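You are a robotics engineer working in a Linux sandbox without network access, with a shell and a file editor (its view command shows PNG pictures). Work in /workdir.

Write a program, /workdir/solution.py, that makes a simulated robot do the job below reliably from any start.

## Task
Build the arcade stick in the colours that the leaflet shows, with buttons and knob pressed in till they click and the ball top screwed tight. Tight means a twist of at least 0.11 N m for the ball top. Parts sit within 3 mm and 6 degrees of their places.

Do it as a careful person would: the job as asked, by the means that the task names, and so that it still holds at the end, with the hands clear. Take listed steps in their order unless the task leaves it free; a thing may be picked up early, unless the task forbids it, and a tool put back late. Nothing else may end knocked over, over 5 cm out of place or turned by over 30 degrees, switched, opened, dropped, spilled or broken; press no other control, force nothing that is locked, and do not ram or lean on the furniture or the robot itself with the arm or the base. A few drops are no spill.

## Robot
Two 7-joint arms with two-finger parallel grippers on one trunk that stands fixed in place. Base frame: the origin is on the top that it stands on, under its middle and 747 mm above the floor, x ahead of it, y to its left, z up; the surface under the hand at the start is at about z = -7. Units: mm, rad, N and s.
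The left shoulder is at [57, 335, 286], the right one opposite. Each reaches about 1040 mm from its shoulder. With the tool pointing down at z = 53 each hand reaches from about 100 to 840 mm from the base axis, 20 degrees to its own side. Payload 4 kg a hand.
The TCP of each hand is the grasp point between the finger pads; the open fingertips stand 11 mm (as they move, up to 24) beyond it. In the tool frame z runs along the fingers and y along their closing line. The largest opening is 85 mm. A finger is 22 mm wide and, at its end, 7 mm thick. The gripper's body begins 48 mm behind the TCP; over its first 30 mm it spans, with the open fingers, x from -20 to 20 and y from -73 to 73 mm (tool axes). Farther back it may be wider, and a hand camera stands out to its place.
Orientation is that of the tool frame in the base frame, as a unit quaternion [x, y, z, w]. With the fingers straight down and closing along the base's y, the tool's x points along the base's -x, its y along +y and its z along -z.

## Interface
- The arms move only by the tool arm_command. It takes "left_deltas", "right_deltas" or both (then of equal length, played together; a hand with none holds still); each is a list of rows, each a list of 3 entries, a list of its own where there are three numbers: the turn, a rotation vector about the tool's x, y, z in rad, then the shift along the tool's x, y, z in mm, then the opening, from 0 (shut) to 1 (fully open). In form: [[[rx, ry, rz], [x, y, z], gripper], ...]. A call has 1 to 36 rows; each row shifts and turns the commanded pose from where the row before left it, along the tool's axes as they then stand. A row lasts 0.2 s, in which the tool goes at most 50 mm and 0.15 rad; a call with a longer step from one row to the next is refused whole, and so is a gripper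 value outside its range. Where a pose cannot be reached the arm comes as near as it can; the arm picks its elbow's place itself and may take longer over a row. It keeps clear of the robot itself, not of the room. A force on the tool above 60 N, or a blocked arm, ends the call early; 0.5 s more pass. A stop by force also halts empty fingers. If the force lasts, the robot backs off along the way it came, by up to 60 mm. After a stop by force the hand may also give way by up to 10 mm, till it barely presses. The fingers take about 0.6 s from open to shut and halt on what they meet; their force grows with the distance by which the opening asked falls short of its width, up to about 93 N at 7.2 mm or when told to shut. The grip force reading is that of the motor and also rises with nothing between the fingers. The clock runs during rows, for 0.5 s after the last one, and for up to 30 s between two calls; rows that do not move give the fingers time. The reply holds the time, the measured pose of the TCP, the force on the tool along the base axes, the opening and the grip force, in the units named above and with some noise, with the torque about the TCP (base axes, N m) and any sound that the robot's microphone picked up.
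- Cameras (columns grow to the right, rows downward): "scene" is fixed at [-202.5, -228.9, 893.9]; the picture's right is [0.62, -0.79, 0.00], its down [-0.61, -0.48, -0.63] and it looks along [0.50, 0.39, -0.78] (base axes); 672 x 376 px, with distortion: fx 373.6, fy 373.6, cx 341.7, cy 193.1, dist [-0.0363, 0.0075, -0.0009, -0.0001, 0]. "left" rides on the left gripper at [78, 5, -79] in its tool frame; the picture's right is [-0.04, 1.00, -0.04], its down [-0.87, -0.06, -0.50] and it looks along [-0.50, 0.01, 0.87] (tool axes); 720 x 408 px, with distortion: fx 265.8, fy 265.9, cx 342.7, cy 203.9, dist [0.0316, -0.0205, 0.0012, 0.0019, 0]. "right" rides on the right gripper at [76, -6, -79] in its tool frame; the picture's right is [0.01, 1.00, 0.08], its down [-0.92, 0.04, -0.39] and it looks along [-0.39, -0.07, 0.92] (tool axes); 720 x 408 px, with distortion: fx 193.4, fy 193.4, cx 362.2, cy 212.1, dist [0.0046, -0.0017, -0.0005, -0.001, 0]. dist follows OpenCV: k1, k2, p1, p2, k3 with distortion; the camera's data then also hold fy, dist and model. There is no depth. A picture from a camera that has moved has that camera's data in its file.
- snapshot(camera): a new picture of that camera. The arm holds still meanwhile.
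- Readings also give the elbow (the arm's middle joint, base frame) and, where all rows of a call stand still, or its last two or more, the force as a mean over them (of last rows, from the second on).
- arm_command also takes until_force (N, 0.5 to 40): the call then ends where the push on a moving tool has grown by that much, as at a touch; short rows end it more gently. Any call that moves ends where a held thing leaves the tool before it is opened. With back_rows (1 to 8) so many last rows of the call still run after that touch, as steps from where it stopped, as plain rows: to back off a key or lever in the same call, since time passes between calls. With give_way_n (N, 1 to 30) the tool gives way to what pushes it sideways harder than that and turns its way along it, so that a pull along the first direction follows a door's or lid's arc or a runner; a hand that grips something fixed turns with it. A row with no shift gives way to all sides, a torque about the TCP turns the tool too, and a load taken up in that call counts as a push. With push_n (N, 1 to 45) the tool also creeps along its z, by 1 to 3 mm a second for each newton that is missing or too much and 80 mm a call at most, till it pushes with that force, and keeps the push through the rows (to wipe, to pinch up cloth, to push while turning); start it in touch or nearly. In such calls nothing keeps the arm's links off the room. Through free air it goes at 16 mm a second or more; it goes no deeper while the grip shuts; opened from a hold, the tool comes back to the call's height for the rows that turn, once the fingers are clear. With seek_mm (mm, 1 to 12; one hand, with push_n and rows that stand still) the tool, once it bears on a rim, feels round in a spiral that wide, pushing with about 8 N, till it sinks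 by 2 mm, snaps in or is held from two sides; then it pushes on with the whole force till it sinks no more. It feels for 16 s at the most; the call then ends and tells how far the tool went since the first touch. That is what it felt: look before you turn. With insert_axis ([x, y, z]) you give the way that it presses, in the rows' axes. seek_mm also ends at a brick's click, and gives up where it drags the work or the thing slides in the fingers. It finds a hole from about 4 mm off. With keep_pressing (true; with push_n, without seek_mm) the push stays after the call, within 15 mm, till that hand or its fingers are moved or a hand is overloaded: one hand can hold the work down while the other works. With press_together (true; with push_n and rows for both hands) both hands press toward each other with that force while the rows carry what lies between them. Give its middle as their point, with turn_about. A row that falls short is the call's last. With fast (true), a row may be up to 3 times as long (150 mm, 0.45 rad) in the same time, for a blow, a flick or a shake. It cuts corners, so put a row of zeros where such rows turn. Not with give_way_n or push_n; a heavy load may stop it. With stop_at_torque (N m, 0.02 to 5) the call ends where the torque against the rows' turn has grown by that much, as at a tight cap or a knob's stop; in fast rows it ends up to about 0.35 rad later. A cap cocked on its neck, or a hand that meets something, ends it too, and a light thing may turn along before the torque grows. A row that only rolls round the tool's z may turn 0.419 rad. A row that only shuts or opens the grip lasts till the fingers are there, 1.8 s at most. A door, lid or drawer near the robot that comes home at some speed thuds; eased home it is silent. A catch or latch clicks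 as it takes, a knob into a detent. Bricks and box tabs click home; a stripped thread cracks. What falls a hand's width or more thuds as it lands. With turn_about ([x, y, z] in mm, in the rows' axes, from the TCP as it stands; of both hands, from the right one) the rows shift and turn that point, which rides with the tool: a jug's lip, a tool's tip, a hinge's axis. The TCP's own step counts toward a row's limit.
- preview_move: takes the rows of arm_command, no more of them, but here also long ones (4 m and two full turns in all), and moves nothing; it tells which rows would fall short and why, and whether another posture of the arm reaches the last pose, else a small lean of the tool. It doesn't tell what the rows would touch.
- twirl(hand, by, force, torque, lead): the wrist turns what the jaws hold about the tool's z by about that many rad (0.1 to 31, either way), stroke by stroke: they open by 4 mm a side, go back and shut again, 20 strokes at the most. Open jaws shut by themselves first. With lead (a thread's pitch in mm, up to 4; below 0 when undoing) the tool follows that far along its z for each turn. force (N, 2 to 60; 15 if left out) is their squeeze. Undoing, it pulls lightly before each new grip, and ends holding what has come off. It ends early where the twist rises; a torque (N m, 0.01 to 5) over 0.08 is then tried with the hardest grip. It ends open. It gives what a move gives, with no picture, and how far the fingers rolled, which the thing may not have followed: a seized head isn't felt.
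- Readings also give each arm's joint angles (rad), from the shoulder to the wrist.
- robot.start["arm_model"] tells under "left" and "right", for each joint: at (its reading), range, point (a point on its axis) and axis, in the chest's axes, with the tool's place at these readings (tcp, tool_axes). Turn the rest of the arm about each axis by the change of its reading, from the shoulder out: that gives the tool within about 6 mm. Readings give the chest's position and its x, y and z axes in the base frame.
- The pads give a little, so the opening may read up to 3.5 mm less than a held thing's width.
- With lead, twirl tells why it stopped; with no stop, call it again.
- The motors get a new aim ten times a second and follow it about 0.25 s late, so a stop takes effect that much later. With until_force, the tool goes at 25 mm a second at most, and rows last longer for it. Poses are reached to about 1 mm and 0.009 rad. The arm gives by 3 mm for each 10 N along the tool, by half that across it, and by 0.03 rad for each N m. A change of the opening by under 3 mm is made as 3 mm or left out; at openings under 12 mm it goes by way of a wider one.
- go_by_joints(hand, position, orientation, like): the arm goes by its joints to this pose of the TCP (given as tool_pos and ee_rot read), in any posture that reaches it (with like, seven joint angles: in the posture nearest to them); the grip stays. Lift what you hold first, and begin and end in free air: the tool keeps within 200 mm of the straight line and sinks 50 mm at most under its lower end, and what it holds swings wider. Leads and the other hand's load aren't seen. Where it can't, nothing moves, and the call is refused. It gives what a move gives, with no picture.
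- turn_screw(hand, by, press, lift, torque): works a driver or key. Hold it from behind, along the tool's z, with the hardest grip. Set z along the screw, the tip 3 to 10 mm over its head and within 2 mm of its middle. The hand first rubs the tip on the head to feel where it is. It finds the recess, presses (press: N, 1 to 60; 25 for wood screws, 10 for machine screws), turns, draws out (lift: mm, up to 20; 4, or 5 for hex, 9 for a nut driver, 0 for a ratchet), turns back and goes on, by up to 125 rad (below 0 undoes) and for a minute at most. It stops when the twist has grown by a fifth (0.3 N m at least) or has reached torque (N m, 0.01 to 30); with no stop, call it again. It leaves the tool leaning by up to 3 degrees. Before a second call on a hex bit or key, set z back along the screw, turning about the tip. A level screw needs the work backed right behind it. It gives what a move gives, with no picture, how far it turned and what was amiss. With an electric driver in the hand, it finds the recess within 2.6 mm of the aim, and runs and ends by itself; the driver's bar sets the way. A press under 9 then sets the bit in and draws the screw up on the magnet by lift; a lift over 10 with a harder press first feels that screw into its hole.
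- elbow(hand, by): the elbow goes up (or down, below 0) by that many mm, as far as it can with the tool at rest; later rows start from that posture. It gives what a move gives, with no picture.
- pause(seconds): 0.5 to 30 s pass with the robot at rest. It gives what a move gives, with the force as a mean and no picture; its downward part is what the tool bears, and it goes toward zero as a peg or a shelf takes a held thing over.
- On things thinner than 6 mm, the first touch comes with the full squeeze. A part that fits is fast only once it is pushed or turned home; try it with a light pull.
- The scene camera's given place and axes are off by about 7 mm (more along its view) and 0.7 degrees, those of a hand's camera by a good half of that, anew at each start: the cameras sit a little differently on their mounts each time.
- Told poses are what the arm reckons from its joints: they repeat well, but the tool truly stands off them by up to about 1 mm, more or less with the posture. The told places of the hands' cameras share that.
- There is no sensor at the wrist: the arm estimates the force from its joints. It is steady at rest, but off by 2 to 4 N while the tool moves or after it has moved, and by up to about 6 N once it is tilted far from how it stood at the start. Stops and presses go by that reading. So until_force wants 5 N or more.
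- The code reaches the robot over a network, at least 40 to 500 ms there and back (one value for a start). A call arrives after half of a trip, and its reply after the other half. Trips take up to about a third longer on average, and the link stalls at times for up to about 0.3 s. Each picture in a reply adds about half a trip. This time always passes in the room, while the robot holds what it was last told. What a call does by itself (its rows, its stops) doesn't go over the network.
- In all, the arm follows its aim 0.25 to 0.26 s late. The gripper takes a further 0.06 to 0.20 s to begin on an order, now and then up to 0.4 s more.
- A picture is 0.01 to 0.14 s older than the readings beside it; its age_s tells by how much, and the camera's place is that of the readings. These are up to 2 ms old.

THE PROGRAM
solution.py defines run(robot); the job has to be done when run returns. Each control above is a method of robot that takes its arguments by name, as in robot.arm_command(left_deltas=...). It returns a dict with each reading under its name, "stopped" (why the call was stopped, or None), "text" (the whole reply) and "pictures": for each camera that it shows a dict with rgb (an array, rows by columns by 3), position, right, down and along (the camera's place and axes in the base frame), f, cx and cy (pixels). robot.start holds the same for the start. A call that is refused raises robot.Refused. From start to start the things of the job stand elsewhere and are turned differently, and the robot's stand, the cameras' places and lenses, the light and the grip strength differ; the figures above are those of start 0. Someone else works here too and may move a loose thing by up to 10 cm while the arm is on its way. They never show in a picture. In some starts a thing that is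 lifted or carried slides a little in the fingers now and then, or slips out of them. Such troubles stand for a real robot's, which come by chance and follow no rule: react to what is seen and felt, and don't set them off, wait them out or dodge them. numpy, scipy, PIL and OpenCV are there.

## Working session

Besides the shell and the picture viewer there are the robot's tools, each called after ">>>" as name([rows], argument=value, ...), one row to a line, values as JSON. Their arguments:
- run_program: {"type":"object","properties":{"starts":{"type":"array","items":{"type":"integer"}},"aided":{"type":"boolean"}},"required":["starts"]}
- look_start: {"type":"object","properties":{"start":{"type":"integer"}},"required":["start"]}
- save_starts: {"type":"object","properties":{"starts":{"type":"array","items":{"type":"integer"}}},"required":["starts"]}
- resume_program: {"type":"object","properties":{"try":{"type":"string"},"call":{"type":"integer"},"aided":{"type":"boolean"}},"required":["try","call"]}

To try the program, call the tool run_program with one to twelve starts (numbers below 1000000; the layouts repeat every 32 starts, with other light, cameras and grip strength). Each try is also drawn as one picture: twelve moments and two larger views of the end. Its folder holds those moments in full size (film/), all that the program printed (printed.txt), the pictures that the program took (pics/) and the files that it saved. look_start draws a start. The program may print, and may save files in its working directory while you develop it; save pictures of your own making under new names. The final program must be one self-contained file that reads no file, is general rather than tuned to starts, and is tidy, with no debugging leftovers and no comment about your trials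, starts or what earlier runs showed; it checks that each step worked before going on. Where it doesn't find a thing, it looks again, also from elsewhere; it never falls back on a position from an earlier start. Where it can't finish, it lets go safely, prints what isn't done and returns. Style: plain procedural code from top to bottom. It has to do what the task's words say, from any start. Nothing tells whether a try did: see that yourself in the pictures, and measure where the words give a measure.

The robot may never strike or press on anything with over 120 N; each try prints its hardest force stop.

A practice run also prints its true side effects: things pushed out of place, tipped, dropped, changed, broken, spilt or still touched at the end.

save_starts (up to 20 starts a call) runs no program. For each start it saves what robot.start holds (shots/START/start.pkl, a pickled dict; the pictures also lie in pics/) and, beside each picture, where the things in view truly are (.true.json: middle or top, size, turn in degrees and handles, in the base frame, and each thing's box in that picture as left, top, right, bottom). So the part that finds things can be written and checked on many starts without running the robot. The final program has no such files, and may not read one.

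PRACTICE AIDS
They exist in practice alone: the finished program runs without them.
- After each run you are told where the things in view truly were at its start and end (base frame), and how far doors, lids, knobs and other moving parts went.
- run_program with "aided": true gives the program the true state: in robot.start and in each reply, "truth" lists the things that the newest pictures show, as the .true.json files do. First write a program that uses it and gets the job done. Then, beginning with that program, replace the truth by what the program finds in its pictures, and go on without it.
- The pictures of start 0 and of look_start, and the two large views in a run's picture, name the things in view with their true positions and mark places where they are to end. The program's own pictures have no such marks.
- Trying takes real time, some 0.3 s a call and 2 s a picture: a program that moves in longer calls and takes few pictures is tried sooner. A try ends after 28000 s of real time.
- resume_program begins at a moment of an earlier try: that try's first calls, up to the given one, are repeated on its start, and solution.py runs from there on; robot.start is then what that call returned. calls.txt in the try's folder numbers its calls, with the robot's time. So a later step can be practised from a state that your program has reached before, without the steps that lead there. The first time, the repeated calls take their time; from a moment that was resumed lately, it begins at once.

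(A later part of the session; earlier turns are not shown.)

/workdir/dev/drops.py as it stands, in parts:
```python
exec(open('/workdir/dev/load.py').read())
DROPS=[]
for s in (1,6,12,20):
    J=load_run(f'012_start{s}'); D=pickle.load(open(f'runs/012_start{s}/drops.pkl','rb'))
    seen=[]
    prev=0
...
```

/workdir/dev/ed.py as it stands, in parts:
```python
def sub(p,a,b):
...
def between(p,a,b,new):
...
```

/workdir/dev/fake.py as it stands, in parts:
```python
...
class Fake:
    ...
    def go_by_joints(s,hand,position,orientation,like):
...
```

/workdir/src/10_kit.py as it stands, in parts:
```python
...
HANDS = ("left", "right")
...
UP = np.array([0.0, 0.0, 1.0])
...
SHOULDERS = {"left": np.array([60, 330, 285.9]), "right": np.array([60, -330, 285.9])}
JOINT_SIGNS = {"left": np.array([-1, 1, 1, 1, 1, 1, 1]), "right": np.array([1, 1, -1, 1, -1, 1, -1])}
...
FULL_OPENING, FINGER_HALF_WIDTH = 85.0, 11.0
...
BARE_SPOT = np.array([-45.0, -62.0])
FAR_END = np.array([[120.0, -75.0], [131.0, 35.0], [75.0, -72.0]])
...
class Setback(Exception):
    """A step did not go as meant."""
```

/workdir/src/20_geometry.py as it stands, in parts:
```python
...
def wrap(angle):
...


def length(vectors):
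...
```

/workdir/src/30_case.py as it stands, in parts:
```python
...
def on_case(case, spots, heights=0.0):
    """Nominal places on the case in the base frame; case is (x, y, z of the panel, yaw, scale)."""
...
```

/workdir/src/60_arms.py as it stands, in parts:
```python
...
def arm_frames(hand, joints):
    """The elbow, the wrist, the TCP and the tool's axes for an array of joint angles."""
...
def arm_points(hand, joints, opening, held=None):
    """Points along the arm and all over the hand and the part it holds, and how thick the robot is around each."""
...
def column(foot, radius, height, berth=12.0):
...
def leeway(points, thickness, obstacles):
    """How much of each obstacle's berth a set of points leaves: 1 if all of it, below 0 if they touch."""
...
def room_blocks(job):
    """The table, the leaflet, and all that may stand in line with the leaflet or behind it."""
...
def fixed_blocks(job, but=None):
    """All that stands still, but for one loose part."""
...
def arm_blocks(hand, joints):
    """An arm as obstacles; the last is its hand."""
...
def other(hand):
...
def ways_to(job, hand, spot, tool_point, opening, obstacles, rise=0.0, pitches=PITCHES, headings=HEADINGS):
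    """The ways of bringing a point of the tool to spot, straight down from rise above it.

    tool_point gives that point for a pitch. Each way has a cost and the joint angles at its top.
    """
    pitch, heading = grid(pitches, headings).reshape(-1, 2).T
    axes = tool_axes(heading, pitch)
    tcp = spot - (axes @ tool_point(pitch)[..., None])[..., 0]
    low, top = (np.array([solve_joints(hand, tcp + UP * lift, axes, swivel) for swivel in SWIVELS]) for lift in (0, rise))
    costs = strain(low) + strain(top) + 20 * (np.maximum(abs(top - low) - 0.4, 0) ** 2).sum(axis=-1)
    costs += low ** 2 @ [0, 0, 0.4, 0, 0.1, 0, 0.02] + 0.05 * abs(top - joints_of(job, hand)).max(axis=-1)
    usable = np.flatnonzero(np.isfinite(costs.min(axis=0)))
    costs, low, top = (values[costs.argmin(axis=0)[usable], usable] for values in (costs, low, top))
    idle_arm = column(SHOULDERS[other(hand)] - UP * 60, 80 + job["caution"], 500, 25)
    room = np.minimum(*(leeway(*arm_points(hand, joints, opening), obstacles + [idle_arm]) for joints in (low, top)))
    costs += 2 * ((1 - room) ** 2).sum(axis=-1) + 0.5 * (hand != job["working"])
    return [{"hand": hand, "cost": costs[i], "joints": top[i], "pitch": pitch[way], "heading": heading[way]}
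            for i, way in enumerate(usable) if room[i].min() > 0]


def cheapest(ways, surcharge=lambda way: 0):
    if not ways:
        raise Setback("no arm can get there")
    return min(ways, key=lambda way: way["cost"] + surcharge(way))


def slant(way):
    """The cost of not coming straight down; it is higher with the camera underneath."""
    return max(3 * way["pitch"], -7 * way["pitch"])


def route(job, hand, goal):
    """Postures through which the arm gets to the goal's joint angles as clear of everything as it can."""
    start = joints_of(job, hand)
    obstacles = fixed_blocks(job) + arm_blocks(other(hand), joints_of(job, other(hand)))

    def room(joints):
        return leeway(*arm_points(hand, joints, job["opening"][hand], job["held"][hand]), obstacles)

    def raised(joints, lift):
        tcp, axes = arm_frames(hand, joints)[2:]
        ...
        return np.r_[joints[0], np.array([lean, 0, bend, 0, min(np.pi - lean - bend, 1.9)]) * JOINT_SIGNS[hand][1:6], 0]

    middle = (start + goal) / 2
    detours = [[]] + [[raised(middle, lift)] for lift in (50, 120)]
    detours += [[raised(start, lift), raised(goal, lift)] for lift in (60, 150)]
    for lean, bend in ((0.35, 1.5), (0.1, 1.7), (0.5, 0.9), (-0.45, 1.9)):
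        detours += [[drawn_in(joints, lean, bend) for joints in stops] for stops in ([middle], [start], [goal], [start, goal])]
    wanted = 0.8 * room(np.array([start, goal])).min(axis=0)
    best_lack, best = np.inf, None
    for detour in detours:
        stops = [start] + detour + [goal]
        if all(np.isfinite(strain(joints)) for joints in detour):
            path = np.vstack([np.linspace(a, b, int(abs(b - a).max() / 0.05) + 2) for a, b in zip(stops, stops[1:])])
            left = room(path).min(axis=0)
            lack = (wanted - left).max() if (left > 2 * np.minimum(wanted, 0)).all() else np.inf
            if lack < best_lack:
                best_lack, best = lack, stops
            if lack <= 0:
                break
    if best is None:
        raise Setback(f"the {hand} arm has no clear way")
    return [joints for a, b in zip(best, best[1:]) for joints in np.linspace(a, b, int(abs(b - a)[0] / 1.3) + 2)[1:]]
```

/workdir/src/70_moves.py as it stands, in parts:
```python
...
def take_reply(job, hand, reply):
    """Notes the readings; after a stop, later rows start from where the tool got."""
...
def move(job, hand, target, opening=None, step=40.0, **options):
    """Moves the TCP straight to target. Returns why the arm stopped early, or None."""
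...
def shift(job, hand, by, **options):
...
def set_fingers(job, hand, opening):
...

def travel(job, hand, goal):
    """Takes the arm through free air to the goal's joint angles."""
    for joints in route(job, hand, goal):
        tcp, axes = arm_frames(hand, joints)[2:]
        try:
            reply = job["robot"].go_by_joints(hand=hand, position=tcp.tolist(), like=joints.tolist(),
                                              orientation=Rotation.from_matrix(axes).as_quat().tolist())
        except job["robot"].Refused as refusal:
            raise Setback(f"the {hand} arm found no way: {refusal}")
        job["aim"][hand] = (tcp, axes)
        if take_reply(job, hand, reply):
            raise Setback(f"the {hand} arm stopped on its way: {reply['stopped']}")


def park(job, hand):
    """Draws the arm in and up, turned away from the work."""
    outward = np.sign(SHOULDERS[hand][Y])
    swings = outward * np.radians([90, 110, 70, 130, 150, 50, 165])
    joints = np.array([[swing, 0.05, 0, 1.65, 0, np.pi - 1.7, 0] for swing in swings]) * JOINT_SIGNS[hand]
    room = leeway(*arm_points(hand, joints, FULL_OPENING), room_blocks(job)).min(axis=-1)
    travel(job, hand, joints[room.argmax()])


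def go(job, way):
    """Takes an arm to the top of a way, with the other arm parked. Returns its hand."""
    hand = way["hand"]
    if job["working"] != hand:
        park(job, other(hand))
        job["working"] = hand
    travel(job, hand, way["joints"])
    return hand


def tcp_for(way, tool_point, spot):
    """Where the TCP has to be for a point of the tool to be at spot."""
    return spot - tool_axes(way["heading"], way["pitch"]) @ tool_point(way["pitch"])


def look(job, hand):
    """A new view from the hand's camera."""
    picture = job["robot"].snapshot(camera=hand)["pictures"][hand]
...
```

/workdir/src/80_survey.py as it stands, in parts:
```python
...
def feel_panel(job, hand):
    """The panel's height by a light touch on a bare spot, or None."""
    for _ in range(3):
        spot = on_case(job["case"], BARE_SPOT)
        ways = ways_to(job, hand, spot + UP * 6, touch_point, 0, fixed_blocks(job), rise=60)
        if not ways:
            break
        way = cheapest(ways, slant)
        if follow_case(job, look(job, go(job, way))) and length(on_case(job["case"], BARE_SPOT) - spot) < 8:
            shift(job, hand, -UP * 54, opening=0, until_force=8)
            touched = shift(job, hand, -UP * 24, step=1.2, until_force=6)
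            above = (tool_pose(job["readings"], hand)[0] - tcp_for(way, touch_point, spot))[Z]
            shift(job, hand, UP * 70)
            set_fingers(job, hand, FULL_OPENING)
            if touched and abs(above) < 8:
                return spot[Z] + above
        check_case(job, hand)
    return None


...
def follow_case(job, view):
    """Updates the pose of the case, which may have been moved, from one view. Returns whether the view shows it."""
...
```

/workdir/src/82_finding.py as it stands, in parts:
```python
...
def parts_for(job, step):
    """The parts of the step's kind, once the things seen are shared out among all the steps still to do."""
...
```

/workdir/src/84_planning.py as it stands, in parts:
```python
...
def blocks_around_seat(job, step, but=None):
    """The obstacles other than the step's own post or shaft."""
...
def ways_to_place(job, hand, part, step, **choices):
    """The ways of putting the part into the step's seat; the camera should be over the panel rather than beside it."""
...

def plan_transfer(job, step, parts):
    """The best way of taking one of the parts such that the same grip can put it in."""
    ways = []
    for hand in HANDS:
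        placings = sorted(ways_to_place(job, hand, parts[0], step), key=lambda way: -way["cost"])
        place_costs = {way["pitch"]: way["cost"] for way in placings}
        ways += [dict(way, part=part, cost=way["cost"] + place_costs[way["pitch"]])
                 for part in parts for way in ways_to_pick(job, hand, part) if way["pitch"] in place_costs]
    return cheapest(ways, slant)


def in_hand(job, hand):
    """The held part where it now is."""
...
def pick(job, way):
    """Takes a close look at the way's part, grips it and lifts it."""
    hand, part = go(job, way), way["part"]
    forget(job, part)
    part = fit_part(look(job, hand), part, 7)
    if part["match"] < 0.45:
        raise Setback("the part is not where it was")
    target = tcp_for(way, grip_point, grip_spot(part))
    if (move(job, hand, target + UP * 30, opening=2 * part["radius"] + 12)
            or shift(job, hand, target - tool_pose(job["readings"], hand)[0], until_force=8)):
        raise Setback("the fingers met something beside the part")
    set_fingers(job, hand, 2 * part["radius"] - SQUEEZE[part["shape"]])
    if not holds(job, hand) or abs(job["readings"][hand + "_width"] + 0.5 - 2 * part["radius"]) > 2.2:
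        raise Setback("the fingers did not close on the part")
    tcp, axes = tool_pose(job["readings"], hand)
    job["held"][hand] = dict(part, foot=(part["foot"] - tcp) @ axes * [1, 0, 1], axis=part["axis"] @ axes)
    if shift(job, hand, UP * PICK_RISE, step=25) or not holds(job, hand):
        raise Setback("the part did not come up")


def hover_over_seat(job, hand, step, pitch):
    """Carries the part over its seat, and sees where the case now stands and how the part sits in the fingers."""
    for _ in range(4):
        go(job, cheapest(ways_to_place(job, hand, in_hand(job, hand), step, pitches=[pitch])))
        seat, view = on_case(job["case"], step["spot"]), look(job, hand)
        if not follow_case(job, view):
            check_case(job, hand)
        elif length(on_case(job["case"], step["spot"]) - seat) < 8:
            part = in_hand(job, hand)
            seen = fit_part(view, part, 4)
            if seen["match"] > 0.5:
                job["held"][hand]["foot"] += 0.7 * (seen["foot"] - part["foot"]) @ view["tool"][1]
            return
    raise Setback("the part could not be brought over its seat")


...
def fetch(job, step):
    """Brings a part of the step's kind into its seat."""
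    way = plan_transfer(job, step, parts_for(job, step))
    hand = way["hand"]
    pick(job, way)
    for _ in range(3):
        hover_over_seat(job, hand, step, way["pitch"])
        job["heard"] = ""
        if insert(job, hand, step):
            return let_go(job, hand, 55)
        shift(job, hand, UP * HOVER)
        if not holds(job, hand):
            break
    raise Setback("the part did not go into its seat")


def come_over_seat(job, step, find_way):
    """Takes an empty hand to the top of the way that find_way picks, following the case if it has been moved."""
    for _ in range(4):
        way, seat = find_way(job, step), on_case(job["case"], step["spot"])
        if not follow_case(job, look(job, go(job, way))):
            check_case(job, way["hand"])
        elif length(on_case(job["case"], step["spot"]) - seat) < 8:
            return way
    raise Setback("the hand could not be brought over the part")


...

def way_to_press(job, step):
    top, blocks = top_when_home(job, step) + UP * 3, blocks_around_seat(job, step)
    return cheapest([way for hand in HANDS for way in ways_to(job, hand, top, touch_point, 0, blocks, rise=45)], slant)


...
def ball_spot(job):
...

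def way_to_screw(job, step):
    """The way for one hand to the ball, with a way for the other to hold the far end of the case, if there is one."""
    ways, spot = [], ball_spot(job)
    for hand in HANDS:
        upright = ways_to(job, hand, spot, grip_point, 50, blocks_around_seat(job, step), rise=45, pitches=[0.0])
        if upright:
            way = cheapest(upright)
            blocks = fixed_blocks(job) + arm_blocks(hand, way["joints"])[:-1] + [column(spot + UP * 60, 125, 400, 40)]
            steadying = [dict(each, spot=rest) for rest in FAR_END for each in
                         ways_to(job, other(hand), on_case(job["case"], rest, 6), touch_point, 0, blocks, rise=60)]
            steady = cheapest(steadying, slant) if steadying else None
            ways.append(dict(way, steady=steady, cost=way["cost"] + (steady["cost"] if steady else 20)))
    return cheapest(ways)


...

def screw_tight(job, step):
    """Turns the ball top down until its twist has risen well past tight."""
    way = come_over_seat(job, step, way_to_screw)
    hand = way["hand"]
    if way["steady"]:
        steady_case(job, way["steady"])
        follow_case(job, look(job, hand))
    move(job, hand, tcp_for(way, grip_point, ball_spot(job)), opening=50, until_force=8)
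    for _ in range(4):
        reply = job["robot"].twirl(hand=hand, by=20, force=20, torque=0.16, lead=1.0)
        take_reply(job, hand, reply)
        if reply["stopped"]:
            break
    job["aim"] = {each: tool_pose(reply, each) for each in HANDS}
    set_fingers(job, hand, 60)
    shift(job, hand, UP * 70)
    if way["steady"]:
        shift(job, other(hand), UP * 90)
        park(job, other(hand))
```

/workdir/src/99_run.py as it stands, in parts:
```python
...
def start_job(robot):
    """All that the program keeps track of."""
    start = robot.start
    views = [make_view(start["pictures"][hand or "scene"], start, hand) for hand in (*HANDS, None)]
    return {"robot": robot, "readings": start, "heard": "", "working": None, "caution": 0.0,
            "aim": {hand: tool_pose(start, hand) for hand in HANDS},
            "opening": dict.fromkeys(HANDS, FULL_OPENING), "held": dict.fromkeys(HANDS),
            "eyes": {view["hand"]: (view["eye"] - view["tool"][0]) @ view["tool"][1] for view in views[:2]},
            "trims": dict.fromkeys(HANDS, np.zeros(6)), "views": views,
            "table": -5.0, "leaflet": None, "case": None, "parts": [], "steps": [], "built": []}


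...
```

View /workdir/dev/a.png

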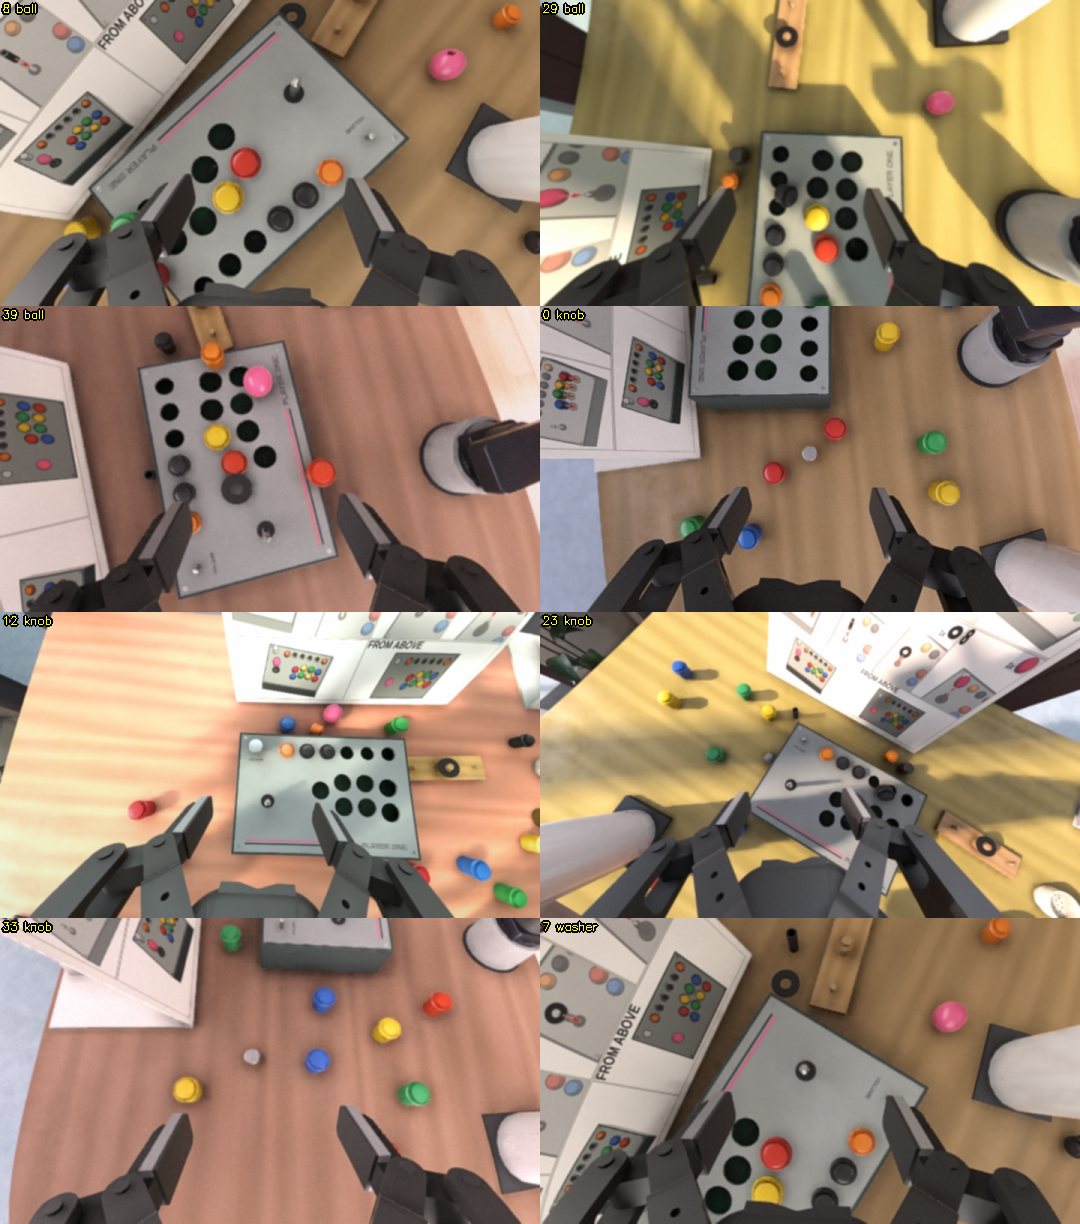

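```bash
cd /workdir && cat > dev/e.py <<'E'
exec(open('/workdir/dev/ed.py').read())
sub('60_arms.py','80 + job["caution"], 500','80, 500')
sub('99_run.py',' "caution": 0.0,','')
between('60_arms.py','def cheapest','def slant','')
sub('60_arms.py','''    if best is None:
        raise Setback(f"the {hand} arm has no clear way")
''','')
sub('60_arms.py','best_lack, best = np.inf, None','best_lack, best = np.inf, []')
sub('60_arms.py','''as clear of everything as it can."""''','''as clear of everything as it can, if any."""''')
between('70_moves.py','def travel','def tcp_for','''def travel(job, hand, goal):
    """Takes the arm through free air to the goal's joint angles. Returns whether there was a way."""
    stops = route(job, hand, goal)
    for joints in stops:
        tcp, axes = arm_frames(hand, joints)[2:]
        try:
            reply = job["robot"].go_by_joints(hand=hand, position=tcp.tolist(), like=joints.tolist(),
                                              orientation=Rotation.from_matrix(axes).as_quat().tolist())
        except job["robot"].Refused:
            return False
        job["aim"][hand] = (tcp, axes)
        if take_reply(job, hand, reply):
            raise Setback(f"the {hand} arm stopped on its way: {reply['stopped']}")
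    return len(stops) > 0


def park(job, hand):
    """Draws the arm in and up, turned away from the work."""
    outward = np.sign(SHOULDERS[hand][Y])
    swings = outward * np.radians([90, 110, 70, 130, 150, 50, 165])
    joints = np.array([[swing, 0.05, 0, 1.65, 0, np.pi - 1.7, 0] for swing in swings]) * JOINT_SIGNS[hand]
    room = leeway(*arm_points(hand, joints, FULL_OPENING), room_blocks(job)).min(axis=-1)
    if not any(travel(job, hand, goal) for goal in joints[np.argsort(-room, kind="stable")]):
        raise Setback(f"the {hand} arm cannot get out of the way")


def try_ways(job, ways, surcharge=slant):
    """Takes an arm to the top of the cheapest way that it can get to, the other one parked. Returns it, or None."""
    ways = sorted(ways, key=lambda way: way["cost"] + surcharge(way))
    while ways:
        hand, goal = ways[0]["hand"], ways[0]["joints"]
        if job["working"] != hand:
            park(job, other(hand))
            job["working"] = hand
        if travel(job, hand, goal):
            return ways[0]
        ways = [way for way in ways if way["hand"] != hand or abs(way["joints"] - goal)[:4].max() > 0.2]
    return None


def go(job, ways):
    way = try_ways(job, ways)
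    if way is None:
        raise Setback("no arm can get there")
    return way


''')
between('70_moves.py','''    if not ways:
        return []
    go(job, cheapest''',None,'''    way = try_ways(job, ways, lambda way: 3 * (way["pitch"] - pitch) ** 2 + 0.3 * wrap(way["heading"] - heading) ** 2)
    return [look(job, hand)] if way else []


''')
between('80_survey.py','''        ways = ways_to(job, hand, spot + UP * 6''','''            shift(job, hand, -UP * 54''','''        way = try_ways(job, ways_to(job, hand, spot + UP * 6, touch_point, 0, fixed_blocks(job), rise=60))
        if way is None:
            break
        if follow_case(job, look(job, hand)) and length(on_case(job["case"], BARE_SPOT) - spot) < 8:
''')
sub('84_planning.py','''    """The best way of taking one of the parts such that''','''    """The ways of taking one of the parts such that''')
sub('84_planning.py','def plan_transfer','def ways_to_transfer')
sub('84_planning.py','''in place_costs]
    return cheapest(ways, slant)''','''in place_costs]
    return ways''')
sub('84_planning.py','hand, part = go(job, way), way["part"]','hand, part = way["hand"], way["part"]')
sub('84_planning.py','go(job, cheapest(ways_to_place(job, hand, in_hand(job, hand), step, pitches=[pitch])))','go(job, ways_to_place(job, hand, in_hand(job, hand), step, pitches=[pitch]))')
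sub('84_planning.py','way = plan_transfer(job, step, parts_for(job, step))','way = go(job, ways_to_transfer(job, step, parts_for(job, step)))')
sub('84_planning.py','''def come_over_seat(job, step, find_way):
    """Takes an empty hand to the top of the way that find_way picks, following the case if it has been moved."""
    for _ in range(4):
        way, seat = find_way(job, step), on_case(job["case"], step["spot"])
        if not follow_case(job, look(job, go(job, way))):''','''def come_over_seat(job, step, find_ways):
    """Takes an empty hand to the top of one of the ways to the seat, following the case if it has been moved."""
    for _ in range(4):
        way, seat = go(job, find_ways(job, step)), on_case(job["case"], step["spot"])
        if not follow_case(job, look(job, way["hand"])):''')
sub('84_planning.py','way_to_press','ways_to_press')
sub('84_planning.py','return cheapest([way for hand in HANDS for way in ways_to(job, hand, top, touch_point, 0, blocks, rise=45)], slant)','return [way for hand in HANDS for way in ways_to(job, hand, top, touch_point, 0, blocks, rise=45)]')
between('84_planning.py','def way_to_screw','def screw_tight','''def ways_to_steady(job, way):
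    """The ways for the other hand to the far end of the case while this way's hand is at the ball, best first."""
    blocks = fixed_blocks(job) + arm_blocks(way["hand"], way["joints"])[:-1]
    blocks.append(column(ball_spot(job) + UP * 60, 125, 400, 40))
    ways = [dict(each, spot=spot, cost=each["cost"] + slant(each)) for spot in FAR_END for each in
            ways_to(job, other(way["hand"]), on_case(job["case"], spot, 6), touch_point, 0, blocks, rise=60)]
    return sorted(ways, key=lambda each: each["cost"])


def ways_to_screw(job, step):
    """Each hand's best way straight down onto the ball; it costs more if the other cannot steady the case."""
    ways, blocks = [], blocks_around_seat(job, step)
    for hand in HANDS:
        upright = ways_to(job, hand, ball_spot(job), grip_point, 50, blocks, rise=45, pitches=[0.0])
        for way in sorted(upright, key=lambda way: way["cost"])[:1]:
            ways.append(dict(way, cost=way["cost"] + min([20] + [each["cost"] for each in ways_to_steady(job, way)])))
    return ways


def steady_case(job, hand, ways):
    """Rests the shut fingers on the panel if they can get there, so that the case cannot turn with the ball."""
    set_fingers(job, hand, 0)
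    for way in ways[:8]:
        if travel(job, hand, way["joints"]):
            target = tcp_for(way, touch_point, on_case(job["case"], way["spot"]))
            move(job, hand, target + UP * 8, until_force=8)
            move(job, hand, target - UP * 10, step=2, until_force=6)
            shift(job, hand, np.zeros(3), push_n=8, keep_pressing=True)
            return


''')
between('84_planning.py','    way = come_over_seat(job, step, way_to_screw)','    move(job, hand, tcp_for(way, grip_point, ball','''    way = come_over_seat(job, step, ways_to_screw)
    hand = way["hand"]
    steady_case(job, other(hand), ways_to_steady(job, way))
    follow_case(job, look(job, hand))
''')
between('84_planning.py','    if way["steady"]:',None,'''    shift(job, other(hand), UP * 90)
    set_fingers(job, other(hand), FULL_OPENING)
    park(job, other(hand))


''')
E
python3 dev/e.py && dev/build.sh
```

```text
1343 solution.py
```

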